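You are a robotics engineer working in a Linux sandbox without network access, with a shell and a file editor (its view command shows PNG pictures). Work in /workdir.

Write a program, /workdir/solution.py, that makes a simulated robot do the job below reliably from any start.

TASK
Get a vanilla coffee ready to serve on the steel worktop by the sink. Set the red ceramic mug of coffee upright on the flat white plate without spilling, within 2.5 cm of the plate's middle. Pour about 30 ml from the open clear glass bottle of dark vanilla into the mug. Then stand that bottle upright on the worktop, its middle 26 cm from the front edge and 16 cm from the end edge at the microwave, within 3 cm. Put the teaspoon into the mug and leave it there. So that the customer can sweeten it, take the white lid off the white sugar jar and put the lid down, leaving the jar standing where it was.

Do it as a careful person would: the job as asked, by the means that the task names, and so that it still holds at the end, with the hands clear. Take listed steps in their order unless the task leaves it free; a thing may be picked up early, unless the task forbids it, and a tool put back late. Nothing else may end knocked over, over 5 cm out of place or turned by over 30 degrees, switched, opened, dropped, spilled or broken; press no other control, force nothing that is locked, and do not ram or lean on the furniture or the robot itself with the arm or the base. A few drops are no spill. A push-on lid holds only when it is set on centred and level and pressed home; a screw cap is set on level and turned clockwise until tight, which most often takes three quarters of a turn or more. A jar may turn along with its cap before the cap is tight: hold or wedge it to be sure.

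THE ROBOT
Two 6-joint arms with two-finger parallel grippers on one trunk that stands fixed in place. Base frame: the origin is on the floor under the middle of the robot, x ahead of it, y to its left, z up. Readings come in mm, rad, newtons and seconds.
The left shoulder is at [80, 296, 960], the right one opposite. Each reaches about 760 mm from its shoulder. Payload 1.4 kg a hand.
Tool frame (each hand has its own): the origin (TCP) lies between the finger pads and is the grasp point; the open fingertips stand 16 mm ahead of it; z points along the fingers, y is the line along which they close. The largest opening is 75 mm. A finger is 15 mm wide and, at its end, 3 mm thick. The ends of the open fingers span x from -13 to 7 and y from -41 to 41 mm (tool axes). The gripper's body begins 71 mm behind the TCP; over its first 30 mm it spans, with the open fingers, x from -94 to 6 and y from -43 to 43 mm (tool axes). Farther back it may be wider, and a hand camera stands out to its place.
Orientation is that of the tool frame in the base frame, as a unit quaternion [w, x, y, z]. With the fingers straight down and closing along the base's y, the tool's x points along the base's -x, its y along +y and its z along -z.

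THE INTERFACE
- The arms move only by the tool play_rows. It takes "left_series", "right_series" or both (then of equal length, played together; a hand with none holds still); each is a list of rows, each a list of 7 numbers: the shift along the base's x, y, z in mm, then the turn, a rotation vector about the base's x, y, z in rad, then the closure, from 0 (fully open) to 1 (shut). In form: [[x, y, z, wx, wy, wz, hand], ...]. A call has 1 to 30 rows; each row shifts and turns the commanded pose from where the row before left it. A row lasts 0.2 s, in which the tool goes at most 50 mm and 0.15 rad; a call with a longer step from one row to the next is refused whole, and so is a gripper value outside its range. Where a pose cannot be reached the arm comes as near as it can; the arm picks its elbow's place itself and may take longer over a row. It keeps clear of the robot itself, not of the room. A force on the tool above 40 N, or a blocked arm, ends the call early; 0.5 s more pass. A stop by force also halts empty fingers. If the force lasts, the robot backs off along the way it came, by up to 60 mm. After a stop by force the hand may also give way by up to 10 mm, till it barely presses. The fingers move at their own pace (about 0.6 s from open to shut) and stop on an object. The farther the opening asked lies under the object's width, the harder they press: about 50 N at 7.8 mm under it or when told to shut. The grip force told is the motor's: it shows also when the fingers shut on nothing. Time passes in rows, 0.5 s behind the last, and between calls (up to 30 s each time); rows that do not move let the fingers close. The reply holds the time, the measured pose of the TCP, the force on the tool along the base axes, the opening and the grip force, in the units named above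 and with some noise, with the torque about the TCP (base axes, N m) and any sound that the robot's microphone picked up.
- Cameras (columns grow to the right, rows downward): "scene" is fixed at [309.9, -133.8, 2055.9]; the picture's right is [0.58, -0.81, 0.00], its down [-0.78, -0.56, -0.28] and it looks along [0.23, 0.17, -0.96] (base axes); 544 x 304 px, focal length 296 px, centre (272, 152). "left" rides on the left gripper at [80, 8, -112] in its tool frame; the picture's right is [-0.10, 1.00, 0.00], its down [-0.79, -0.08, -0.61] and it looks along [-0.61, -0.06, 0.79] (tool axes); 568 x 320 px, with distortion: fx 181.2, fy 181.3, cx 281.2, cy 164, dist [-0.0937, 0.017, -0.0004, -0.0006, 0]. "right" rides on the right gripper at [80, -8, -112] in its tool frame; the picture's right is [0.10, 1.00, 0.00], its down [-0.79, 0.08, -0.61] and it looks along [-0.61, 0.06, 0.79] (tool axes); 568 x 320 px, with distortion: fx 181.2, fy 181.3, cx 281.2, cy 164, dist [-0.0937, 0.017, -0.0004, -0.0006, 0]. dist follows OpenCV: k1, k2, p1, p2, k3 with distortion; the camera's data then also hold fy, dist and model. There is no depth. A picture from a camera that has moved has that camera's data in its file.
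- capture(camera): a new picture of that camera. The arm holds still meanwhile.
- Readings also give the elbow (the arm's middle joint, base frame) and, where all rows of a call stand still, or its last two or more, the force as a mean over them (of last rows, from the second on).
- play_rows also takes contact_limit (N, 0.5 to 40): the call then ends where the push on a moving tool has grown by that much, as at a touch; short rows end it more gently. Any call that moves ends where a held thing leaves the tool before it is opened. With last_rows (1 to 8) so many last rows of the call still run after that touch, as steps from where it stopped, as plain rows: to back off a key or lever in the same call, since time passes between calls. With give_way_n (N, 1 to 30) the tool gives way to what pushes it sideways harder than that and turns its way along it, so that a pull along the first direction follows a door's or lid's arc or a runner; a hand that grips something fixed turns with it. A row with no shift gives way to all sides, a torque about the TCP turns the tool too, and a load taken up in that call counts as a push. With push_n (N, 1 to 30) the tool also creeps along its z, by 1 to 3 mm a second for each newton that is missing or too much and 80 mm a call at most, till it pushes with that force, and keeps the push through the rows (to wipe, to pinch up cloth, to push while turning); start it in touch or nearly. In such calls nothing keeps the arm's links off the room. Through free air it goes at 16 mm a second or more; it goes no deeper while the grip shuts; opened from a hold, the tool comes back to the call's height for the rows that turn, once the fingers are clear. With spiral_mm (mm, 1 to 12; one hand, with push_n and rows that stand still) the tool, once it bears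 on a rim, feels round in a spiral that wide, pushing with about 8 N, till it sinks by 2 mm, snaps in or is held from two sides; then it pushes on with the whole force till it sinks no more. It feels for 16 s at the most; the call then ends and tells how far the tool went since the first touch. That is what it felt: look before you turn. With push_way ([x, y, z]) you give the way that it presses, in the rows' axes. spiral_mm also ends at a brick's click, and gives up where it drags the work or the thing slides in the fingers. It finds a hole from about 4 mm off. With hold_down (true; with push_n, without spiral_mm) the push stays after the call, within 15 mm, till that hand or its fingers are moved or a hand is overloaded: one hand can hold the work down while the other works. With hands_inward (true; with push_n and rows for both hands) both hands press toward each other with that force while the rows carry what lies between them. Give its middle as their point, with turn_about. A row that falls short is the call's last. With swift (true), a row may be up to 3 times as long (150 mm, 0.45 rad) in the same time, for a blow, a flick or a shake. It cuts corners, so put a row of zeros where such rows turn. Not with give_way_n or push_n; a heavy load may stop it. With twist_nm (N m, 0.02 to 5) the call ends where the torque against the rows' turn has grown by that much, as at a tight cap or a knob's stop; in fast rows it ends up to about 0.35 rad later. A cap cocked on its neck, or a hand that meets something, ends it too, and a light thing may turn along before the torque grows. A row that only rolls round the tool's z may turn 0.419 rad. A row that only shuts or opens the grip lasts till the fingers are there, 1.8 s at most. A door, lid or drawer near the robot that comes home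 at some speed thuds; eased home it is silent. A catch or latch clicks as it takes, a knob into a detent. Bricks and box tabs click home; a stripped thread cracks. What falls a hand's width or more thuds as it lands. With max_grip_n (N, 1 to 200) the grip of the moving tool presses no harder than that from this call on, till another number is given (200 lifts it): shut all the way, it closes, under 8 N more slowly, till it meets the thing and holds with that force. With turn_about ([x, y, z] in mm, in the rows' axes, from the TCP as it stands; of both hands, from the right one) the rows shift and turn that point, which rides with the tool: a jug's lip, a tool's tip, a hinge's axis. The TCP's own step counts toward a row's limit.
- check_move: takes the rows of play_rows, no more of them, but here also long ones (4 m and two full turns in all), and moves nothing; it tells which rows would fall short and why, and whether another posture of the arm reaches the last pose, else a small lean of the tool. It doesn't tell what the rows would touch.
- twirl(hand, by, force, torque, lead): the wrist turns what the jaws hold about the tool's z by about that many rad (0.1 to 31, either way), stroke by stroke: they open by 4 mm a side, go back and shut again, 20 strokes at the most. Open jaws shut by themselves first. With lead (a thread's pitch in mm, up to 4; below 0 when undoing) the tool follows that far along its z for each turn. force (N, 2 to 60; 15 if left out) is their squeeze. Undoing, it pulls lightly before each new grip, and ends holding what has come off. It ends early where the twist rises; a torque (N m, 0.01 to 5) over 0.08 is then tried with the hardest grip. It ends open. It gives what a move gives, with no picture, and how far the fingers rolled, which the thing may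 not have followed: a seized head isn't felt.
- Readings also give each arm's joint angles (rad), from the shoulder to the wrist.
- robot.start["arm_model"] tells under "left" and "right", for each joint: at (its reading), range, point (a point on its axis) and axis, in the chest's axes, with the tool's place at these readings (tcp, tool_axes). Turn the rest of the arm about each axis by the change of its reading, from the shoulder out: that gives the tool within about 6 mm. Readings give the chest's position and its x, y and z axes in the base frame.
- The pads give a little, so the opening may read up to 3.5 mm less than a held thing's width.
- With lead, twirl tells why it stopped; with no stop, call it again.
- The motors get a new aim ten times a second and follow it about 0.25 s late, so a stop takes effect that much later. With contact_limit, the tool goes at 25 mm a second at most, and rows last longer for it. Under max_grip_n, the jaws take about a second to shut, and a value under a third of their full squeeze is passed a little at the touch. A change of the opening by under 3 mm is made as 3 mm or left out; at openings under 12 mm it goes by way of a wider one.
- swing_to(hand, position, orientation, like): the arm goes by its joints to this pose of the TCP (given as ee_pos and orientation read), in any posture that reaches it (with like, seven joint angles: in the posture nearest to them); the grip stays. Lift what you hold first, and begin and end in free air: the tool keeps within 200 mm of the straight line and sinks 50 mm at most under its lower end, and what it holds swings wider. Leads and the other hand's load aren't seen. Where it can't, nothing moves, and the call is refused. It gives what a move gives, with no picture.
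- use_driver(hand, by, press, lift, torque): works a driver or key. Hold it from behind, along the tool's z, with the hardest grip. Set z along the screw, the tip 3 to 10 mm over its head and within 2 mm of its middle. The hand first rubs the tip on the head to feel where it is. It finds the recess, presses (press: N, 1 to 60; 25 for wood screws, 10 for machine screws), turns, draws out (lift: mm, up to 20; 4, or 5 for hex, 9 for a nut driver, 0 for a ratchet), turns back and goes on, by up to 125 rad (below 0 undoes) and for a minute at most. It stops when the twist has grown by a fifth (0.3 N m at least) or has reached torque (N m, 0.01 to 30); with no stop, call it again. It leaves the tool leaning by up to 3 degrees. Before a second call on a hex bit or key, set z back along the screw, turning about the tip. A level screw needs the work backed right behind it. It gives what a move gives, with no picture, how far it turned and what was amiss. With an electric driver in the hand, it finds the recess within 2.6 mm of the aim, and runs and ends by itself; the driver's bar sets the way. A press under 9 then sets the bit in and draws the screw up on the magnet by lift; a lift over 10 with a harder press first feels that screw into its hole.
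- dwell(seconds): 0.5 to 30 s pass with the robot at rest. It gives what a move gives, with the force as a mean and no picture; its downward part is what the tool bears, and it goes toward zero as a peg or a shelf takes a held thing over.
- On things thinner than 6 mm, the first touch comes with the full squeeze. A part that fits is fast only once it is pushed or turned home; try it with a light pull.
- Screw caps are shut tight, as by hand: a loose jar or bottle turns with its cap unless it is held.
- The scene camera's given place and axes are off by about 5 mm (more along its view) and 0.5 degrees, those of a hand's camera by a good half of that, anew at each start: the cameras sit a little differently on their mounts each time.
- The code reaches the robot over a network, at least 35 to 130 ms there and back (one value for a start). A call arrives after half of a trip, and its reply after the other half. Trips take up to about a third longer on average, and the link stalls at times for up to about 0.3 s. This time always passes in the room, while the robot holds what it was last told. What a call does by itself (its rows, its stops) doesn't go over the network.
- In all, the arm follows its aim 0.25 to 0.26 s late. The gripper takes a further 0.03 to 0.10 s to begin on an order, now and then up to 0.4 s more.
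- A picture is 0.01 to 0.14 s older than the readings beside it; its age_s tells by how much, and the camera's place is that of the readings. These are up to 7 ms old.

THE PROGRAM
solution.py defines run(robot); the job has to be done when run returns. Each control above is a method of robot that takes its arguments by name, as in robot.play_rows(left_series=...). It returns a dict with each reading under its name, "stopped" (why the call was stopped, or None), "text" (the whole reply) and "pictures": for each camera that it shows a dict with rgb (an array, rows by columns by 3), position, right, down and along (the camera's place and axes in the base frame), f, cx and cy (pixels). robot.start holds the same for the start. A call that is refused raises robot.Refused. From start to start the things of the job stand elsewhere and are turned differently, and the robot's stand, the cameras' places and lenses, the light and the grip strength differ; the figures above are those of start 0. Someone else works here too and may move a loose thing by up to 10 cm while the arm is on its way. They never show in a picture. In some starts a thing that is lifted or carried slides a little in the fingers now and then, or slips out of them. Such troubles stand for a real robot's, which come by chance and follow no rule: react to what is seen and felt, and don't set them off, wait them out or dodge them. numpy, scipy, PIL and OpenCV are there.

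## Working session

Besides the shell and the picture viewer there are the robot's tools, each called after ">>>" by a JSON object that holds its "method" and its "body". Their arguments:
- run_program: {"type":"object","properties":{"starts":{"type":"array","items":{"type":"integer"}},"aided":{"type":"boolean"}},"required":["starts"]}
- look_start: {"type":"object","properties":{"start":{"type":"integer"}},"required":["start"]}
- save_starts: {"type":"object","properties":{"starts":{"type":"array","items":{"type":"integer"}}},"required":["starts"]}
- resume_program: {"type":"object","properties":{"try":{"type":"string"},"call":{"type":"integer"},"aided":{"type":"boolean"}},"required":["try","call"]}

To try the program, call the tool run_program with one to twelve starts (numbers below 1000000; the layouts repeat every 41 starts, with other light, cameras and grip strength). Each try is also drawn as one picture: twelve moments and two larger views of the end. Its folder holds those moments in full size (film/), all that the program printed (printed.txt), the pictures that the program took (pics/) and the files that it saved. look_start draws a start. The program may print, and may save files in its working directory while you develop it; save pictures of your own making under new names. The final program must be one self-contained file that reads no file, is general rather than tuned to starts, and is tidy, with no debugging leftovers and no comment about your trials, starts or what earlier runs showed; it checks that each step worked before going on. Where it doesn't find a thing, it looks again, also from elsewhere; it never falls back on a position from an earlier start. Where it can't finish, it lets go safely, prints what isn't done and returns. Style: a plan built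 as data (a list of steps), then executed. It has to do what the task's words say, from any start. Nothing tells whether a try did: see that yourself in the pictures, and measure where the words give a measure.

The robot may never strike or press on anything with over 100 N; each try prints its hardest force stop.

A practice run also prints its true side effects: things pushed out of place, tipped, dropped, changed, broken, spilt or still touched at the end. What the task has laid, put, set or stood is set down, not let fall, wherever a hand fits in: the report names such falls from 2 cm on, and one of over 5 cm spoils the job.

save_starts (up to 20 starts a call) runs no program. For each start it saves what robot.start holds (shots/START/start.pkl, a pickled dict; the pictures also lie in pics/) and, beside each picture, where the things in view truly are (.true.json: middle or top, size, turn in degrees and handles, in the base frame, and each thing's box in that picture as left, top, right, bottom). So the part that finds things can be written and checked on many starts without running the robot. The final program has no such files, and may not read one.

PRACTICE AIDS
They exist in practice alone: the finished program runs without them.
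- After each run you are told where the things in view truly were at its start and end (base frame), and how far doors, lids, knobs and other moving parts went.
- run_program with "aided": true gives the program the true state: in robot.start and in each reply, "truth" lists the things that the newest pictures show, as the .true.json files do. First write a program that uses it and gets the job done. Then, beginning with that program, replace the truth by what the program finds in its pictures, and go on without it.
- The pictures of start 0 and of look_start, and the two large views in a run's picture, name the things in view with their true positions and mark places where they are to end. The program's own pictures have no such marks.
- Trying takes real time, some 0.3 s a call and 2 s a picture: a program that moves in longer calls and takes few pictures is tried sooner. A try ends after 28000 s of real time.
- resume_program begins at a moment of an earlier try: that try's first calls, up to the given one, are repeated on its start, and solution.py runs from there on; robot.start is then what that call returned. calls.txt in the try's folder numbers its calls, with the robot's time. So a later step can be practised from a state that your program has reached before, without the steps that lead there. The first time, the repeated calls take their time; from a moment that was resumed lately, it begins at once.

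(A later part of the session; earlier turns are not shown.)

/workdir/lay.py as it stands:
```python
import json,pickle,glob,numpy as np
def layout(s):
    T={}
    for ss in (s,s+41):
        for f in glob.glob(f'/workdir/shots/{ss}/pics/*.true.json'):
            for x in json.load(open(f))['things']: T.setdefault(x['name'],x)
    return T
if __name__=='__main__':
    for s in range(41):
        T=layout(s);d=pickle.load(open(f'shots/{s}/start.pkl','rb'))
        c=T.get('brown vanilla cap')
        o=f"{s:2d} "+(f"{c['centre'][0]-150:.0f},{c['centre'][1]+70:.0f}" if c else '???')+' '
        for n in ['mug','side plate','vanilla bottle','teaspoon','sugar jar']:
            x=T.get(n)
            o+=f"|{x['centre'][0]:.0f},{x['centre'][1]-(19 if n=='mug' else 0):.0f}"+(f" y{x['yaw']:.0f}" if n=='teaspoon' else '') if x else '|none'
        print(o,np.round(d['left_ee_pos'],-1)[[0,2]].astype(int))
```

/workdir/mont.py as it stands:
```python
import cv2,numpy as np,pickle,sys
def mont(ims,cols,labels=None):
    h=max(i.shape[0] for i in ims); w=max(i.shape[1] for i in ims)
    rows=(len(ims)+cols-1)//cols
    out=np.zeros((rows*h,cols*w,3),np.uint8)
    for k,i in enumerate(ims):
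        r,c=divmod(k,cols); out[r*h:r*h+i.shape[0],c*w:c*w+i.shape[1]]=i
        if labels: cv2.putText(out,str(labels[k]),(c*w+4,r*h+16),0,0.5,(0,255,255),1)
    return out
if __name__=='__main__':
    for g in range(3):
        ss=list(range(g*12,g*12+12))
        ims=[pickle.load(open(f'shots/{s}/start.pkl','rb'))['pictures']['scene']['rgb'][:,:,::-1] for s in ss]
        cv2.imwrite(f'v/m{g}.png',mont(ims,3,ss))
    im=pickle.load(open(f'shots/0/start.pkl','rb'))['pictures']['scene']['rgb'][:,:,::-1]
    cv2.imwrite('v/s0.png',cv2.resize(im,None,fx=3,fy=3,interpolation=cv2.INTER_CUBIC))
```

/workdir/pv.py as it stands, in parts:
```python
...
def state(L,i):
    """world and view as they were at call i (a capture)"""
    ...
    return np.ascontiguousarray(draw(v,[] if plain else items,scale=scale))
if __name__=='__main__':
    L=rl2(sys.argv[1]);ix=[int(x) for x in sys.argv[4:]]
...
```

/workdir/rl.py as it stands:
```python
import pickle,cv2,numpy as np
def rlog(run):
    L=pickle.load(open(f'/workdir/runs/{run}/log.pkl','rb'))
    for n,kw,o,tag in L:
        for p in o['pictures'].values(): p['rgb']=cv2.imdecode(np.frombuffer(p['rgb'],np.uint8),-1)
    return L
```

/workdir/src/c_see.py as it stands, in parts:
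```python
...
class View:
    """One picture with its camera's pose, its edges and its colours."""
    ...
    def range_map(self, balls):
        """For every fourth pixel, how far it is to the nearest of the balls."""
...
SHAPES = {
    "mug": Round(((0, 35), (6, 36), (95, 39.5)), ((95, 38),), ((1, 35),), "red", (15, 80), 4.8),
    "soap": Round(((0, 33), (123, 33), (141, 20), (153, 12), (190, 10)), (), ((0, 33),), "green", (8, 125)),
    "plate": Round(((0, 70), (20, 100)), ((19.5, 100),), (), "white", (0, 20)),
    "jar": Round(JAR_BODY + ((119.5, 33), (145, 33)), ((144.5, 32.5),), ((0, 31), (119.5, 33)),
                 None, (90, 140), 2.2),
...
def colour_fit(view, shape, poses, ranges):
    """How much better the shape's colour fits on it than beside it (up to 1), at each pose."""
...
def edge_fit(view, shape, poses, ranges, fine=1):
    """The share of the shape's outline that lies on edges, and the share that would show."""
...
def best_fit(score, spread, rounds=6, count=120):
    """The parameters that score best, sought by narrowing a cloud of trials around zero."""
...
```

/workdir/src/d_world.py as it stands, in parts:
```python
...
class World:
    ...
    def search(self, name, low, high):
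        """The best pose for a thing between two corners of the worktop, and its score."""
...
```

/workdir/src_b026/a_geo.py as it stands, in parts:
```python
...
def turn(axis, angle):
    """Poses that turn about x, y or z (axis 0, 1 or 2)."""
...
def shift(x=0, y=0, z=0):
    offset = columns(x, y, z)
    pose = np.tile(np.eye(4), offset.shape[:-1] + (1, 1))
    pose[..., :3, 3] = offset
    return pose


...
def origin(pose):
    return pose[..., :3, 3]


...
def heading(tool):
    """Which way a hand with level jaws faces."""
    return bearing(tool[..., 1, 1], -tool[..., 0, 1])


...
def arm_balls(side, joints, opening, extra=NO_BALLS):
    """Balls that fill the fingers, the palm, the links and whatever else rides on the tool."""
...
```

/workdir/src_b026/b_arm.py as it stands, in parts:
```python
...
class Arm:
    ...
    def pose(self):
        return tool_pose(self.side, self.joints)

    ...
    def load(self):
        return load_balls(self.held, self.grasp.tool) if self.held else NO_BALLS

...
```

```bash
cd /workdir && cat > t62.py <<'E'
from pv import *
import pickle
out=[]
runs=sorted(r.split('/')[-2] for r in glob.glob('runs/02[0-6]_*/log.pkl'))[int(sys.argv[1])::2]
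for r in runs:
    L=rlog(r)
    ix=[i for i,e in enumerate(L) if 'regauge' in e[3].get('stack',[])]
    if not ix: continue
    i=ix[-1]
    try: k=next(k for k in range(i,i+12) if 'let_go' in L[k][3]['stack']);m=next(m for m in range(k,k+12) if L[m][0]=='capture')
    except StopIteration: continue
    w,v=state(L,i);sd=v.camera.name;a=w.arms[sd]
    w1,_=state(L,k);hand=w1.arms[sd].pose
    w2=state(L,m)[0];w2.views=[state(L,q)[1] for q in (m,m+1,m+2)];p=origin(w2.things['mug'].pose)[:2]
    ref,sc=w2.search('mug',p-36,p+36)
    ranges=v.range_map(arm_balls(sd,a.joints,a.opening));v.camera=None;v.shadows={}
    out.append(dict(run=r,view=v.__dict__,ranges=ranges,grasp=a.grasp.tool,pose=a.held_pose,hand=hand,ref=ref,score=sc,plate=w2.things['plate'].pose))
pickle.dump(out,open(f'/tmp/reg{sys.argv[1]}.pkl','wb'))
E
export OMP_NUM_THREADS=1 OPENBLAS_NUM_THREADS=1; python t62.py 0 & python t62.py 1; wait
cat > t63.py <<'E'
from dv import *
import pickle
D=sorted(pickle.load(open('/tmp/reg0.pkl','rb'))+pickle.load(open('/tmp/reg1.pkl','rb')),key=lambda d:d['run'])
def fit(view,shape,pose,ranges,spread,prior,lean,rounds,count):
    def score(trials):
        x,y,z,f,s=trials.T
        poses=shift(x,y,z)@pose@turn(0,lean*f)@turn(1,lean*s)
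        fit,shown=edge_fit(view,shape,poses,ranges,2)
        return fit/np.maximum(shown,.6)+.3*colour_fit(view,shape,poses,ranges)-.004*((trials/prior)**2).sum(1)
    b=best_fit(score,spread,rounds,count);return b,score(b[None])[0]
V={'old':([5]*5,5,.7,8,200),'wide':([10,10,6,6,6],np.array([10,10,7,7,7]),.7,10,600),'wide2':([12,12,7,7,7],np.array([14,14,8,8,8]),.7,12,1000)}
if __name__=='__main__':
  E={k:[] for k in V}
  for d in D:
    v=View.__new__(View);v.__dict__=d['view'];s=d['run'][:3]+'_'+d['run'][9:].ljust(4)+' p%.0f %.2f'%(np.degrees(np.arcsin(-d['grasp'][2,2])),d['score']);R=turn(2,-heading(d['hand']))[:2,:2]
    for k,a in V.items():
        b,sc=fit(v,SHAPES['mug'],d['pose'],d['ranges'],*a);g=shift(*-b[:3]@d['pose'][:3,:3])@d['grasp']
        e=R@(origin(d['ref'])-origin(d['hand']@inv(g)))[:2];E[k].append(e);s+=f' | {(R@b[:2]).round()} z{b[2]:.0f} {sc:.2f} err{e.round()}'
    if max(norm(E[k][-1]) for k in V)>7.5: print(s)
  for k in V: e=np.array(E[k]);print(k,len(e),'mean',e.mean(0),'sd',e.std(0),'max',np.sort(norm(e,axis=1))[-5:])
E
python t63.py
```

```text
020_49   p24 0.66 | [-12.  -3.] z-10 0.76 err[-23.   1.] | [-18.  -2.] z-18 0.94 err[-17.  -0.] | [-24.  -2.] z-17 1.00 err[-11.  -0.]
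021_23   p35 0.87 | [3. 6.] z-6 1.11 err[-6.  6.] | [3. 6.] z-6 1.12 err[-6.  5.] | [3. 6.] z-6 1.12 err[-6.  5.]
021_45   p25 0.81 | [13. -1.] z-8 1.05 err[-5.  2.] | [16.  0.] z-7 1.16 err[-7.  1.] | [16.  0.] z-7 1.16 err[-7.  1.]
022_225  p50 0.78 | [2. 1.] z-2 1.01 err[-7.  5.] | [2. 1.] z-2 1.01 err[-7.  5.] | [2. 1.] z-2 1.01 err[-7.  5.]
024_416  p35 0.81 | [5. 2.] z-4 1.05 err[-6.  6.] | [ 4. -1.] z-7 1.09 err[-5.  8.] | [ 4. -1.] z-7 1.09 err[-5.  8.]
024_420  p35 0.67 | [3. 2.] z-7 1.12 err[-8.  3.] | [3. 2.] z-7 1.13 err[-8.  3.] | [3. 2.] z-7 1.13 err[-8.  3.]
025_220  p35 0.73 | [ 3. -1.] z-7 1.06 err[-8. -1.] | [ 4. -1.] z-9 1.08 err[-8.  0.] | [ 3. -1.] z-9 1.08 err[-8.  0.]
025_427  p35 0.77 | [2. 1.] z-2 1.11 err[5. 7.] | [2. 1.] z-2 1.13 err[5. 7.] | [2. 1.] z-2 1.13 err[5. 7.]
026_849  p25 0.51 | [7. 2.] z3 0.70 err[18. -3.] | [25.  2.] z-2 1.13 err[ 0. -4.] | [25.  2.] z-2 1.15 err[ 0. -4.]
026_851  p35 0.52 | [ 4. -1.] z-6 1.02 err[-10.  -1.] | [ 4. -1.] z-6 1.03 err[-10.  -0.] | [ 4. -1.] z-6 1.03 err[-10.  -0.]
old 62 mean [-1.5  0.9] sd [5. 3.] max [ 8.5  8.6 10.  18.4 23.2]
wide 62 mean [-1.7  0.9] sd [4.  3.1] max [ 8.4  8.5  9.4 10.1 17.4]
wide2 62 mean [-1.6  1. ] sd [3.7 3.1] max [ 8.4  8.5  9.4 10.1 11.1]
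```

```bash
cd /workdir && cat build.sh && wc -l src/*.py && grep -n "def step_to_fit" -A48 src/d_world.py
```

```text
cd /workdir; cat src/[a-y]_*.py src/z_dev.py > solution.py; python -c "import solution"
   189 src/a_geo.py
   196 src/b_arm.py
   394 src/c_see.py
   315 src/d_world.py
   489 src/e_plan.py
   484 src/f_job.py
    48 src/z_dev.py
  2115 total
296:def step_to_fit(view, shape, pose, ranges, lean):
297-    """The step of a shape's foot that fits it to the view, if any does; it may also lean a little."""
298-    def score(trials):
299-        x, y, z, forward, sideways = trials.T
300-        poses = shift(x, y, z) @ pose @ turn(0, lean * forward) @ turn(1, lean * sideways)
301-        fit, shown = edge_fit(view, shape, poses, ranges, 2)
302-        return (fit / np.maximum(shown, 0.6) + 0.3 * colour_fit(view, shape, poses, ranges)
303-                - 0.004 * ((trials / 5) ** 2).sum(1))
304-    best = best_fit(score, [5] * 5, *((8, 200) if lean else (6, 120)))
305-    return best[:3] if score(best[None])[0] > 0.3 else None
306-
307-
308-def firmness(view, thing, ray):
309-    """How firmly a sighting along this ray fixes a thing: well across the ray, less along it."""
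310-    distance = norm(ray)
311-    pixel = distance / view.focal[0]
312-    across = np.hypot(0.5 * pixel, 0.7)
313-    along = np.hypot(0.5 * pixel / thing.shape.radius, 0.015) * distance
314-    lengthwise = np.outer(ray, ray) / distance ** 2
315-    return (np.eye(3) - lengthwise) / across ** 2 + lengthwise / along ** 2
```

```bash
cd /workdir && cat src/a_geo.py src/b_arm.py
```

```text
"""Gets a vanilla coffee ready to serve: mug on the plate, vanilla, spoon, sugar jar opened.

Lengths are in mm and angles in degrees. A pose is a 4 x 4 matrix in the base frame, and
most functions take whole arrays of poses. A ball is a row (x, y, z, radius).
"""
from collections import Counter, namedtuple
from dataclasses import dataclass, replace
from functools import cache, partial
from itertools import accumulate, product

import cv2
import numpy as np
from numpy.linalg import inv, norm
from scipy import ndimage
from scipy.sparse import csr_array
from scipy.sparse.csgraph import dijkstra
from scipy.spatial.distance import cdist
from scipy.spatial.transform import Rotation


class Trouble(Exception):
    """Something did not go as planned; the step may be tried again."""


# ---------------------------------------------------------------- geometry

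def sin(angle):
    return np.sin(np.radians(angle))


def cos(angle):
    return np.cos(np.radians(angle))


def bearing(x, y):
    return np.degrees(np.arctan2(y, x))


def wrap(angle):
    return (angle + 180) % 360 - 180


def columns(*values):
    return np.stack(np.broadcast_arrays(*values), -1).astype(float)


def combos(*ranges):
    """Every combination of the ranges' values, as one flat array per range."""
    return [values.ravel() for values in np.meshgrid(*ranges, indexing="ij")]


def turn(axis, angle):
    """Poses that turn about x, y or z (axis 0, 1 or 2)."""
    pose = np.tile(np.eye(4), np.shape(angle) + (1, 1))
    i, j = (axis + 1) % 3, (axis + 2) % 3
    pose[..., i, i] = pose[..., j, j] = cos(angle)
    pose[..., j, i] = sin(angle)
    pose[..., i, j] = -sin(angle)
    return pose


def shift(x=0, y=0, z=0):
    offset = columns(x, y, z)
    pose = np.tile(np.eye(4), offset.shape[:-1] + (1, 1))
    pose[..., :3, 3] = offset
    return pose


def twist(vector):
    """The pose that turns by a rotation vector."""
    pose = np.eye(4)
    pose[:3, :3] = Rotation.from_rotvec(np.array(vector, float), degrees=True).as_matrix()
    return pose


def rotation_between(first, second):
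    """The rotation vectors, about the base's axes, that lead from first to second."""
    change = second[..., :3, :3] @ first[..., :3, :3].swapaxes(-1, -2)
    return Rotation.from_matrix(change).as_rotvec(degrees=True)


def origin(pose):
    return pose[..., :3, 3]


def apart(first, second):
    """The level distance between poses."""
    return norm((origin(first) - origin(second))[..., :2], axis=-1)


def heading(tool):
    """Which way a hand with level jaws faces."""
    return bearing(tool[..., 1, 1], -tool[..., 0, 1])


def placed(pose, points):
    """Points or balls that are given in a pose's frame, in the base frame."""
    moved = points[..., :3] @ pose[..., :3, :3].swapaxes(-1, -2) + pose[..., None, :3, 3]
    rest = np.broadcast_to(points[..., 3:], moved.shape[:-1] + (points.shape[-1] - 3,))
    return np.concatenate([moved, rest], -1)


def straight(first, second, count=9):
    """Poses evenly along the straight way from one pose to another."""
    spin, step = rotation_between(first, second), origin(second) - origin(first)
    shares = np.linspace(0, 1, count)
    poses = np.array([twist(share * spin) @ first for share in shares])
    poses[:, :3, 3] = origin(first) + shares[:, None] * step
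    return poses


def aimed(yaw, pitch, roll=0):
    """Tool orientations: pitch 0 is level, 90 is down; at roll 0 the camera hangs below."""
    return turn(2, yaw) @ turn(1, pitch) @ turn(0, roll) @ turn(1, 90)


# ---------------------------------------------------------------- the arms' build

SIDES = {"left": 1, "right": -1}
LOWEST = np.array([-147.8, -88.0, 17.0, -88.0, -88.0, -118.0])     # the elbow stays a little bent
HIGHEST = np.array([147.8, 118.0, 175.0, 88.0, 88.0, 118.0])
LINKS = (shift(), shift(20), shift(z=264) @ turn(1, -90), shift(245, 0, 60), shift(74), shift())
FLANGE = turn(1, 90) @ shift(44, 0, 166.3)
JOINT_AXES = (2, 1, 1, 1, 2, 0)
WIDEST = 75.0
NO_BALLS = np.zeros((0, 4))


def arm_base(side):
    return np.array([60.0, 300.0 * SIDES[side], 960.0])


def joint_frames(side, joints):
    """The poses of the six joints and of the tool."""
    frames = [shift(*arm_base(side))]
    for index, (link, axis) in enumerate(zip(LINKS, JOINT_AXES)):
        frames.append(frames[-1] @ link @ turn(axis, joints[..., index]))
    return frames[1:] + [frames[-1] @ FLANGE]


def tool_pose(side, joints):
    return joint_frames(side, joints)[-1]


def solve_joints(side, pose, offsets=0):
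    """The joints for tool poses, and how far they lie inside their limits (below 0: no way)."""
    wrist = pose @ inv(FLANGE)
    x, y, z = np.moveaxis(origin(wrist) - arm_base(side), -1, 0)
    swing = bearing(x, y)
    rest = turn(2, -swing) @ wrist
    pitch = bearing(rest[..., 0, 0], -rest[..., 2, 0])
    yaw = np.degrees(np.arcsin(np.clip(rest[..., 1, 0], -1, 1)))
    roll = bearing(rest[..., 1, 1], -rest[..., 1, 2])
    out, up = np.hypot(x, y) - 20 - 74 * cos(pitch), z + 74 * sin(pitch)
    upper, fore, span = 264, np.hypot(245, 60), np.hypot(out, up)
    bend = np.clip((upper ** 2 + span ** 2 - fore ** 2) / (2 * upper * span), -1, cos(4))
    shoulder = bearing(up, out) - np.degrees(np.arccos(bend))
    slope = bearing(out - upper * sin(shoulder), upper * cos(shoulder) - up) + bearing(245, 60)
    joints = columns(swing, shoulder, slope - shoulder + 90, pitch - slope, yaw, roll)
    room = np.minimum(joints - offsets - LOWEST, HIGHEST - joints + offsets).min(-1)
    return joints, np.minimum(room, upper + fore - span)


def finger_balls(opening):
    outline = [(5, 14, 3), (-4, 14, 3), (4, 0, 6), (-17, 0, 6), (2, -18, 10), (-15, -18, 10),
               (-33, -18, 10), (-1, -36, 16), (-25, -36, 16), (-48, -36, 16), (-70, -50, 14),
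               (-89, -57, 14), (-5, -57, 24), (-38, -57, 24), (-10, -82, 30), (-48, -82, 30)]
    return np.array([(x, sign * (opening + thick) / 2, z, thick / 2 + 1)
                     for sign in (-1, 1) for x, z, thick in outline])


def palm_balls(side):
    """The gripper's body, motor and camera, in the tool frame."""
    plate = [(x, y, -80, 13) for x in (-84, -57, -30, -4) for y in (-33, 0, 33)]
    motor = [(-44, 0, -110, 30), (-44, 0, -140, 32), (-44, 0, -166, 36), (-85, 0, -95, 15)]
    camera = [(86, 8 * SIDES[side], -124, 16), (50, 0, -126, 8), (20, 0, -126, 8)]
    return np.array(plate + motor + camera, float)


def arm_balls(side, joints, opening, extra=NO_BALLS):
    """Balls that fill the fingers, the palm, the links and whatever else rides on the tool."""
    frames = joint_frames(side, joints)
    upper = np.array([(0, 0, z, 40.0) for z in (90, 150, 210, 264)])
    fore = np.array([(x, 0, 55, 38.0) for x in (0, 50, 100, 150, 200, 245)])
    return np.concatenate([
        placed(frames[6], np.vstack([finger_balls(opening), palm_balls(side)])),
        placed(frames[1], upper), placed(frames[2], fore),
        placed(frames[3], np.array([(30, 0, 10, 38.0), (70, 0, 45, 38.0), (70, 0, 85, 40.0)])),
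        placed(frames[6], extra)], -2)


# ---------------------------------------------------------------- moving an arm

STIFFNESS = np.radians([80, 80, 80, 10, 10, 10]) * 1000    # N mm per degree at each joint
FRICTION = np.array([0.2, 0.72, 0.43, 0.32, 0.25, 0.2])    # by so much a moving joint lags
STRIDE, SWEEP = 42.0, 7.0                                  # the longest shift and turn of a row
SPARE = 0.6                                                # commands keep so far off the joints' ends


class Arm:
    """One arm. Its joints are soft, stick and read a little wrong; its moves allow for that."""

    def __init__(self, robot, side, readings):
        self.robot, self.side, self.readings = robot, side, readings
        self.other = None               # the other arm
        self.offsets = np.zeros(6)      # the constant part of true joints minus read joints
        self.trim = np.zeros(6)         # by how much the joints come to rest off their aim
        self.command = self.read        # the joints last commanded
        self.lead = np.zeros(6)         # the part of that command which overcomes friction
        self.target = self.joints       # the true joints last wanted
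        self.gap = self.opening         # the opening wanted by the end of the next move
        self.last_gap = self.gap
        self.grasp = None               # set for as long as the fingers are around a thing
        self.held = None                # that thing's name, once they are shut on it
        self.pull = 0.0                 # the upward force on it, in N
        self.mount = inv(tool_pose(side, self.read)) @ camera_pose(readings["pictures"][side])

    @property
    def read(self):
        angles, sign = np.degrees(self.readings[self.side + "_joint angles"]), SIDES[self.side]
        return np.array([-sign * angles[0], angles[1], angles[3], angles[4],
                         sign * (angles[5] - 90), -sign * angles[6]])

    @property
    def opening(self):
        return self.readings[self.side + "_opening"]

    @property
    def joints(self):
        return self.read + self.misreading(self.read)

    @property
    def pose(self):
        return tool_pose(self.side, self.joints)

    @property
    def wanted(self):
        return tool_pose(self.side, self.target)

    @property
    def held_pose(self):
        return self.pose @ inv(self.grasp.tool)

    @property
    def load(self):
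        return load_balls(self.held, self.grasp.tool) if self.held else NO_BALLS

    @property
    def pins(self):
        """Whether the fingers are shut on a thing that stays where it stands."""
        return self.gap == 0 and not self.held

    def balls(self):
        return arm_balls(self.side, self.joints, self.opening, self.load)

    def feels_thing(self):
        """Whether the shut fingers stand as far apart as the grasp wants."""
        return self.gap == 0 and self.grasp.width[0] < self.opening < self.grasp.width[1]

    def misreading(self, joints):
        """True joints minus read joints: the offsets, and the shoulder's bend under the arm's weight."""
        lever = apart(tool_pose(self.side, joints) @ shift(-44, 0, -110), shift(*arm_base(self.side)))
        return self.offsets + columns(0, 0.0029 * (lever - 320), 0, 0, 0, 0)

    def give(self, joints):
        """By how much the joints have to be overdriven for the pull."""
        if not self.pull:
            return 0
        *frames, tool = joint_frames(self.side, joints)
        middle = origin(tool @ inv(self.grasp.tool) @ shift(z=self.grasp.tool[2, 3]))
        return self.pull * columns(*(np.cross(frame[..., :3, axis], middle - origin(frame))[..., 2]
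                                     for frame, axis in zip(frames, JOINT_AXES))) / STIFFNESS

    def play(self, commands):
        """Plays one row to each of the joint commands."""
        poses = tool_pose(self.side, np.vstack([self.command, commands]))
        gaps = np.where(np.arange(len(commands))[::-1] < 3, self.gap, self.last_gap)
        rows = np.column_stack([np.diff(origin(poses), axis=0),
                                np.radians(rotation_between(poses[:-1], poses[1:])),
                                np.clip(1 - gaps / WIDEST, 0, 1)])
        reply = self.robot.play_rows(**{self.side + "_series": rows.tolist()})
        self.readings.update(reply)
        self.command, self.last_gap = commands[-1], self.gap
        if reply["stopped"]:
            for arm in (self, self.other):      # a stop resets the commanded pose of both
                arm.begin_here()
            if "left the tool" in reply["stopped"]:
                self.gap = self.last_gap = max(self.opening, 1)
            raise Trouble(f"the {self.side} arm was stopped: {reply['stopped']}")
        if "out of reach" in reply["text"]:
            self.begin_here()
            raise Trouble(f"the {self.side} arm has fallen short")

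    def begin_here(self):
        self.command, self.lead, self.target = self.read, np.zeros(6), self.joints

    def follow(self, joints, pace=1.0):
        """Moves smoothly through true joints."""
        joints = np.clip(np.atleast_2d(joints), LOWEST + self.offsets, HIGHEST + self.offsets)
        aims = np.vstack([self.command - self.lead,
                          joints - self.misreading(joints) + self.trim + self.give(joints)])
        aims = resampled(aims, np.arange(len(aims)), np.arange(0, len(joints) + 0.01, 0.1))
        leads = list(accumulate(np.diff(aims, axis=0), initial=self.lead,
                                func=lambda lead, step: np.clip(lead + 5 * step, -FRICTION, FRICTION)))
        commands = np.clip(aims + leads, LOWEST + SPARE, HIGHEST - SPARE)
        self.target, self.lead = joints[-1], leads[-1]
        efforts = np.maximum(effort(self.side, commands), effort(self.side, aims) / pace)
        clock = np.append(0, np.cumsum(efforts))
        calls = int(np.ceil(clock[-1] / 26))
        span = clock[-1] / calls
        rows = np.arange(np.ceil(span) + 2)
        ticks = np.cumsum(np.minimum(np.minimum(rows + 1, rows[::-1] + 1), 3))
        for call in range(calls):
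            self.play(resampled(commands, clock, span * (call + ticks / ticks[-1])))

    def slide(self, poses, pace):
        """Moves through tool poses, or as near to them as the arm gets."""
        joints, room = solve_joints(self.side, poses, self.offsets)
        if room.min() < -12:
            raise Trouble(f"the {self.side} arm cannot reach")
        self.follow(joints, pace)

    def shift_to(self, pose, pace):
        self.slide(straight(self.wanted, pose, 6), pace)

    def settle(self, within):
        """Makes up for what the joints still trail; the hand must be free to move."""
        for _ in range(3):
            miss = norm(origin(self.wanted) - origin(self.pose))
            if miss > 45:
                raise Trouble(f"the {self.side} hand is held back")
            near = max(miss, norm(rotation_between(self.wanted, self.pose))) < within
            self.trim = np.clip(self.trim + (0.5 if near else 0.9) * (self.target - self.joints), -4, 4)
            if near:
                return
            self.follow(self.target, 0.5)

    def bear(self, pull):
        """Changes the pull on the held thing without moving it."""
        self.pull = pull
        self.follow(self.target, 0.4)

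    def touch_down(self, pose):
        """Lowers the hand to a pose, and farther for as long as it meets nothing."""
        self.shift_to(pose, 0.2)
        self.pull = 0.0
        for depth in range(10, 60, 10):
            self.shift_to(shift(z=-depth) @ pose, 0.25)
            if self.pose[2, 3] > self.wanted[2, 3] + 6:
                return
        raise Trouble(f"the {self.side} hand found nothing under it")

    def relax(self):
        """Stops pressing on whatever the hand touches."""
        self.pull, self.trim = 0.0, np.zeros(6)
        self.follow(self.joints, 0.5)

    def grip(self, gap):
        self.gap = gap
        self.play(np.array([self.command] * 2))


def both_arms(robot, readings):
    left, right = (Arm(robot, side, readings) for side in SIDES)
    left.other, right.other = right, left
    return {"left": left, "right": right}


def effort(side, joints):
    """How many rows at full speed each step from one set of joints to the next takes."""
    poses = tool_pose(side, joints)
    return np.max([norm(np.diff(origin(poses), axis=0), axis=1) / STRIDE,
                   norm(rotation_between(poses[:-1], poses[1:]), axis=1) / SWEEP,
                   np.abs(np.diff(joints, axis=0)).max(1) / (1.5 * SWEEP)], axis=0) + 1e-6


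def resampled(values, clock, times):
    return np.column_stack([np.interp(times, clock, column) for column in values.T])


def camera_pose(picture):
    pose = shift(*picture["position"])
    left, _, right = np.linalg.svd(columns(picture["right"], picture["down"], picture["along"]))
    pose[:3, :3] = left @ right
    return pose
```

```bash
cd /workdir && cat src/d_world.py; cat t63.py
```

```text
# ---------------------------------------------------------------- what stands where

# The things in the order in which they are sought, with the least score that counts as seen.
LEAST = {"plate": 0.4, "mug": 0.35, "soap": 0.22, "jar": 0.22, "open jar": 0.2, "bowl": 0.22,
         "bottle": 0.17, "lid": 0.38, "spoon": 0.45, "cap": 0.25}
LANDMARKS = ("plate", "mug", "soap", "jar", "bottle")
BYSTANDERS = {"soap", "bowl", "cap"}        # they play no part in the job and are only kept clear of
MOVED = 16.0        # a thing that shows farther than this from its place has been moved


@dataclass(eq=False)
class Thing:
    """A thing for as long as it stays in one place."""
    name: str
    pose: np.ndarray
    seen: bool = False      # whether pictures bear this place out

    @property
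    def shape(self):
        return SHAPES[self.name]

    @property
    def middle(self):
        return origin(self.pose @ shift(z=self.shape.height / 2))

    @property
    def upright(self):
        return self.pose[2, 2] > 0.9

    def balls(self):
        return placed(self.pose, self.shape.balls())


class World:
    """Keeps the cameras' errors and the things' places in agreement with the pictures."""

    def __init__(self, robot, arms):
        self.robot, self.arms = robot, arms
        self.cameras = {name: Camera(name, arms.get(name)) for name in ("scene", *arms)}
        self.views = []         # the latest pictures
        self.things = {}        # by name; what a hand holds is not among them
        self.corner = None      # where the worktop's front edge meets its end edge
        self.kept_free = NO_BALLS       # room in which nothing is to be put aside
        self.bare_mug = None    # a view of the mug from before the spoon was taken

    def take(self, camera):
        picture = self.robot.capture(camera=camera)["pictures"][camera]
        return View(self.cameras[camera], picture, np.vstack([arm.balls() for arm in self.arms.values()]))

    def put(self, name, pose, seen=False):
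        self.things[name] = Thing(name, pose, seen)

    def on_worktop(self, x, y, margin):
        """Whether places lie this far inside the flat part between the microwave and the sink."""
        depth, length = x - self.corner[0], self.corner[1] - y
        return ((depth > margin) & (depth < 570 - margin) & (length > margin) &
                ((length < 760 - margin) | (depth < 80 - margin)))

    def find_corner(self):
        front = worktop_edge(self.views, 0, np.arange(200, 700, 2.0), (-400, 200))
        end = worktop_edge(self.views, 1, np.arange(820, 0, -2.0), (front + 10, front + 400))
        self.corner = np.array([front, end])

    def find_all(self, names):
        """Seeks the things all over the worktop, and corrects the cameras by what they show."""
        if "spoon" in self.things:
            self.recheck(self.things["spoon"])
        before, sightings, names = self.things, [], names - ({"spoon"} if self.spoon_is_in() else set())
        self.things = {name: thing for name, thing in before.items() if name not in names}
        self.adjust([], (4, 3, 2, 1.5, 1, 0.7, 0.5, 0.4))
        self.find_corner()
        for name in (name for name in LEAST if name in names):
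            pose, score = self.search(name, self.corner + (0, -850), self.corner + (610, 0))
            if name in before and name != "spoon":
                pose[:3, :3] = before[name].pose[:3, :3]
            self.put(name, pose, score > LEAST[name])
            thing = self.things[name]
            if thing.seen and name in LANDMARKS:
                steps = [(view, self.sight(thing, view)) for view in self.views]
                sightings += [(thing, view, placed(inv(view.pose), thing.middle[None] + step)[0])
                              for view, step in steps if step is not None]
                self.adjust(sightings, (0.5, 0.4, 0.4))
        self.find_corner()
        self.find_handle()

    def adjust(self, sightings, slacks):
        """Corrects the cameras and the things' places together, by robust least squares."""
        cameras = list(self.cameras.values())
        ends = np.cumsum([0] + [len(camera.errors) for camera in cameras])
        slots = {camera: slice(*ends[index:index + 2]) for index, camera in enumerate(cameras)}
        things = list(dict.fromkeys(thing for thing, _, _ in sightings))
        spread = np.concatenate([camera.spread for camera in cameras] + [np.full(2 * len(things), 15.0)])
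        for slack in slacks:
            errors = np.concatenate([camera.errors for camera in cameras] + [np.zeros(2 * len(things))])
            terms = []
            for view in self.views:
                slope = np.zeros((3, len(spread)))
                slope[:, slots[view.camera]] = view.turns
                terms.append((slope, *view.squareness(slack)))
            for thing, view, sighting in sightings:
                ray = view.pose[:3, :3] @ sighting
                slope = np.zeros((3, len(spread)))
                slope[:, slots[view.camera]] = view.shifts + np.radians(np.cross(view.turns.T, ray).T)
                slope[:2, ends[-1] + 2 * things.index(thing):][:, :2] = -np.eye(2)
                miss, firm = origin(view.pose) + ray - thing.middle, firmness(view, thing, ray)
                terms.append((slope, miss, firm / (1 + miss @ firm @ miss / 9)))
            change = -np.linalg.solve(
                np.diag(spread ** -2) + sum(slope.T @ firm @ slope for slope, _, firm in terms),
                errors / spread ** 2 + sum(slope.T @ firm @ miss for slope, miss, firm in terms))
            for camera in cameras:
                camera.correct(change[slots[camera]])
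            for thing, step in zip(things, change[ends[-1]:].reshape(-1, 2)):
                thing.pose = shift(*step) @ thing.pose
            for view in self.views:
                view.locate()

    def shelf(self):
        """Balls along the front of the wall shelf, which can hide the back of the worktop from above."""
        return columns(self.corner[0] + 490, self.corner[1] - np.arange(0, 900, 50), TOP + 750, 100)

    def ranges(self, view, name):
        """The view's range map of the arms, the shelf and all things but the named one."""
        screens = {thing: thing.balls for thing in self.things.values() if thing.name != name}
        screens["shelf"] = self.shelf
        for screen in screens.keys() - view.shadows.keys():
            view.shadows[screen] = view.range_map(screens[screen]())
        shadows = np.min([view.shadows[screen] for screen in screens], axis=0)
        if SHAPES[name].radius < 20:        # a small thing is lost next to a large one's outline
            shadows = cv2.erode(shadows, np.ones((3, 3))) - 60
        return np.minimum(view.screened, shadows)

    def shown(self, thing, view):
        """The share of the thing that the view would show."""
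        return edge_fit(view, thing.shape, thing.pose[None], self.ranges(view, thing.name))[1][0]

    def scorer(self, name, views, fine=1):
        """A function that tells how well the views bear out the thing at each of some poses."""
        shape, ranges = SHAPES[name], [self.ranges(view, name) for view in views]

        def score(poses):
            fit, shown = np.sum([edge_fit(view, shape, poses, screen, fine)
                                 for view, screen in zip(views, ranges)], axis=0)
            colour = sum(colour_fit(view, shape, poses, screen) for view, screen in zip(views, ranges))
            share = 0.67 if name == "spoon" else 0.33
            ends = placed(poses, Spoon.edge[[3, -1]])
            inside = self.on_worktop(ends[..., 0], ends[..., 1], -5).all(1) | (name != "spoon")
            expected = 0.7 * shown + 0.1 + 0.3 * len(views)
            return inside * 1.5 * ((1 - share) * fit + share * colour) / expected
        return score

    def search(self, name, low, high):
        """The best pose for a thing between two corners of the worktop, and its score."""
        shape, score = SHAPES[name], self.scorer(name, self.views)
        x, y = combos(*(np.arange(start, end, 6.0) for start, end in zip(low, high)))
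        poses, free = shift(x, y, TOP), self.on_worktop(x, y, -5)
        for other in self.things.values():
            distance = apart(poses, other.pose)
            if (name, other.name) == ("mug", "plate"):
                poses[distance < 80, 2, 3] += PLATE_FLOOR
            elif other.name not in (name, "spoon") and other.pose[2, 3] < TOP + 2:
                free &= distance > 0.8 * (shape.radius + other.shape.radius)
        poses = poses[free]
        if shape.colour:
            probe = SPOON_BOWL if name == "spoon" else shape
            colour = sum(colour_fit(view, probe, poses, self.ranges(view, name)) for view in self.views)
            poses = poses[np.argsort(-colour)[:120 if name == "spoon" else 2000]]
        if name == "spoon":
            poses = (poses[:, None] @ turn(2, np.arange(0, 360, 6))).reshape(-1, 4, 4)
        scores = np.concatenate([score(part) for part in np.array_split(poses, len(poses) // 2000 + 1)])
        found, marks = [], poses @ shift(-80 * (name == "spoon"))
        for _ in range(4):
            best = scores.argmax()
            scores[apart(marks, marks[best]) < 20] = -1
            found.append(self.polish(name, self.views, poses[best]))
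        return max(found, key=lambda pair: pair[1])

    def polish(self, name, views, pose):
        """The best pose close to the given one, and its score."""
        score = self.scorer(name, views, 2)

        def moved(trials):
            return shift(*trials.T[:2]) @ pose @ turn(2, trials.T[2] * (name == "spoon"))
        pose = moved(best_fit(lambda trials: score(moved(trials)), [4] * 3, 4, 64))
        return pose, score(pose[None])[0]

    def sight(self, thing, view):
        """The step from the thing's place to where this one view puts it; None if it does not show."""
        if self.shown(thing, view) < 0.55:
            return None
        return step_to_fit(view, thing.shape, thing.pose, self.ranges(view, thing.name), 0)

    def regauge(self, arm):
        """Corrects the arm's grasp by where its own camera shows the foot of the held thing."""
        view, pose = self.take(arm.side), arm.held_pose
        ranges = view.range_map(arm_balls(arm.side, arm.joints, arm.opening))
        step = step_to_fit(view, SHAPES[arm.held], pose, ranges, 0.7)
        if step is not None:
            arm.grasp = arm.grasp.moved(shift(*-step @ pose[:3, :3]))

    def held_wall(self, arm):
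        """The pattern that the held bottle shows to the hand's own camera."""
        return bottle_wall(self.take(arm.side), arm.held_pose @ turn(2, heading(arm.grasp.tool)))

    def close_up(self, thing, view):
        """The thing's pose as the hand with this camera will meet it."""
        step = self.sight(thing, view)
        if step is None:
            if not thing.seen:
                raise Trouble(f"the {thing.name} does not show from close by")
            return thing.pose
        firm = firmness(view, thing, thing.middle - origin(view.pose))
        return shift(*np.linalg.solve(firm + np.eye(3) / 9, firm @ step)) @ thing.pose

    def find_handle(self):
        """Turns the mug to where red stands out from its body."""
        mug, angles = self.things["mug"], np.arange(0, 360, 5)
        votes = 0.15 * cos(angles)
        for view in self.views:
            points = placed(inv(view.pose) @ mug.pose @ turn(2, angles), HANDLE_BALLS[:, :3])
            pixels = view.project(points)
            beside = np.where(view.range_map(mug.balls()) < 1e4, 0, view.screened)
            votes += (sampled(view.colours["red"], *pixels) * view.shows(points, *pixels, beside)).mean(1)
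        votes = ndimage.gaussian_filter1d(votes, 1, mode="wrap")
        mug.pose = mug.pose @ turn(2, angles[votes.argmax()])

    def identify(self, name, names):
        """Which of the names the latest pictures give a thing; it is kept under that one."""
        pose = self.things.pop(name).pose
        name = max(names, key=lambda name: self.polish(name, self.views, pose)[1])
        self.put(name, pose, True)
        return name

    def spoon_is_in(self):
        return "spoon" in self.things and self.things["spoon"].seen and not self.things["spoon"].upright

    def rim_change(self):
        """How much the fixed camera's picture has changed where a spoon would lean on the mug's rim."""
        view = self.latest("scene")
        way, out = np.meshgrid(np.arange(0, 360, 4), np.arange(12, 52, 3))
        cone = columns(out * cos(way), out * sin(way), MUG_RIM + 1.8 * (out - 36))
        points = placed(inv(view.pose), cone + origin(self.things["mug"].pose))
        pixels = view.project(points)
        before, after = (np.log(sampled(one.rgb, *pixels).mean(2) + 30) for one in (self.bare_mug, view))
        change = np.abs(after - before - np.median(after - before))
        return (change * view.shows(points, *pixels, view.screened)).mean(0).max()

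    def recheck(self, thing):
        """Follows a thing by the latest pictures; tells whether it is no longer where it was."""
        if not thing.upright:
            thing.seen = thing.seen or self.rim_change() > 0.3
            return False
        name, place = thing.name, origin(thing.pose)[:2]
        views = [view for view in self.views if self.shown(thing, view) > 0.5]
        if not views:
            return False
        pose, score = self.polish(name, views, thing.pose)
        if score < 1.5 * LEAST[name]:
            elsewhere, better = self.search(name, place - 125, place + 125)
            if better > max(1.3 * score, LEAST[name]):
                pose, score = elsewhere, better
                if name != "spoon":
                    pose[:3, :3] = thing.pose[:3, :3]
        was_seen, thing.seen = thing.seen, score > LEAST[name]
        unmoved = self.scorer(name, views, 2)(thing.pose[None])[0]
        moved = thing.seen and apart(pose, thing.pose) > MOVED and score > 1.3 * unmoved
        if moved or thing.seen and not was_seen:
            self.put(name, pose, True)
        return moved

    def look(self, first="scene", enough=None):
        """Tells whether anything was moved; it stops at a picture that plainly shows the thing named."""
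        self.views = []
        for camera in sorted(self.cameras, key=lambda camera: camera != first):
            self.views.append(self.take(camera))
            if enough and self.plainly_there(self.things[enough], self.views[-1]):
                return False
        moved = [self.recheck(thing) for thing in list(self.things.values()) if thing.name not in BYSTANDERS]
        if "mug" in self.things:
            self.find_handle()
        return any(moved)

    def plainly_there(self, thing, view):
        if any(arm.pins for arm in self.arms.values()):
            return True
        if self.shown(thing, view) < 0.5:
            return False
        pose, score = self.polish(thing.name, [view], thing.pose)
        return score > 1.5 * LEAST[thing.name] and apart(pose, thing.pose) < MOVED

    def latest(self, camera):
        return next(view for view in self.views if view.camera.name == camera)


def step_to_fit(view, shape, pose, ranges, lean):
    """The step of a shape's foot that fits it to the view, if any does; it may also lean a little."""
    def score(trials):
        x, y, z, forward, sideways = trials.T
        poses = shift(x, y, z) @ pose @ turn(0, lean * forward) @ turn(1, lean * sideways)
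        fit, shown = edge_fit(view, shape, poses, ranges, 2)
        return (fit / np.maximum(shown, 0.6) + 0.3 * colour_fit(view, shape, poses, ranges)
                - 0.004 * ((trials / 5) ** 2).sum(1))
    best = best_fit(score, [5] * 5, *((8, 200) if lean else (6, 120)))
    return best[:3] if score(best[None])[0] > 0.3 else None


def firmness(view, thing, ray):
    """How firmly a sighting along this ray fixes a thing: well across the ray, less along it."""
    distance = norm(ray)
    pixel = distance / view.focal[0]
    across = np.hypot(0.5 * pixel, 0.7)
    along = np.hypot(0.5 * pixel / thing.shape.radius, 0.015) * distance
    lengthwise = np.outer(ray, ray) / distance ** 2
    return (np.eye(3) - lengthwise) / across ** 2 + lengthwise / along ** 2
from dv import *
import pickle
D=sorted(pickle.load(open('/tmp/reg0.pkl','rb'))+pickle.load(open('/tmp/reg1.pkl','rb')),key=lambda d:d['run'])
def fit(view,shape,pose,ranges,spread,prior,lean,rounds,count):
    def score(trials):
        x,y,z,f,s=trials.T
        poses=shift(x,y,z)@pose@turn(0,lean*f)@turn(1,lean*s)
        fit,shown=edge_fit(view,shape,poses,ranges,2)
        return fit/np.maximum(shown,.6)+.3*colour_fit(view,shape,poses,ranges)-.004*((trials/prior)**2).sum(1)
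    b=best_fit(score,spread,rounds,count);return b,score(b[None])[0]
V={'old':([5]*5,5,.7,8,200),'wide':([10,10,6,6,6],np.array([10,10,7,7,7]),.7,10,600),'wide2':([12,12,7,7,7],np.array([14,14,8,8,8]),.7,12,1000)}
if __name__=='__main__':
  E={k:[] for k in V}
  for d in D:
    v=View.__new__(View);v.__dict__=d['view'];s=d['run'][:3]+'_'+d['run'][9:].ljust(4)+' p%.0f %.2f'%(np.degrees(np.arcsin(-d['grasp'][2,2])),d['score']);R=turn(2,-heading(d['hand']))[:2,:2]
    for k,a in V.items():
        b,sc=fit(v,SHAPES['mug'],d['pose'],d['ranges'],*a);g=shift(*-b[:3]@d['pose'][:3,:3])@d['grasp']
        e=R@(origin(d['ref'])-origin(d['hand']@inv(g)))[:2];E[k].append(e);s+=f' | {(R@b[:2]).round()} z{b[2]:.0f} {sc:.2f} err{e.round()}'
    if max(norm(E[k][-1]) for k in V)>7.5: print(s)
  for k in V: e=np.array(E[k]);print(k,len(e),'mean',e.mean(0),'sd',e.std(0),'max',np.sort(norm(e,axis=1))[-5:])
```

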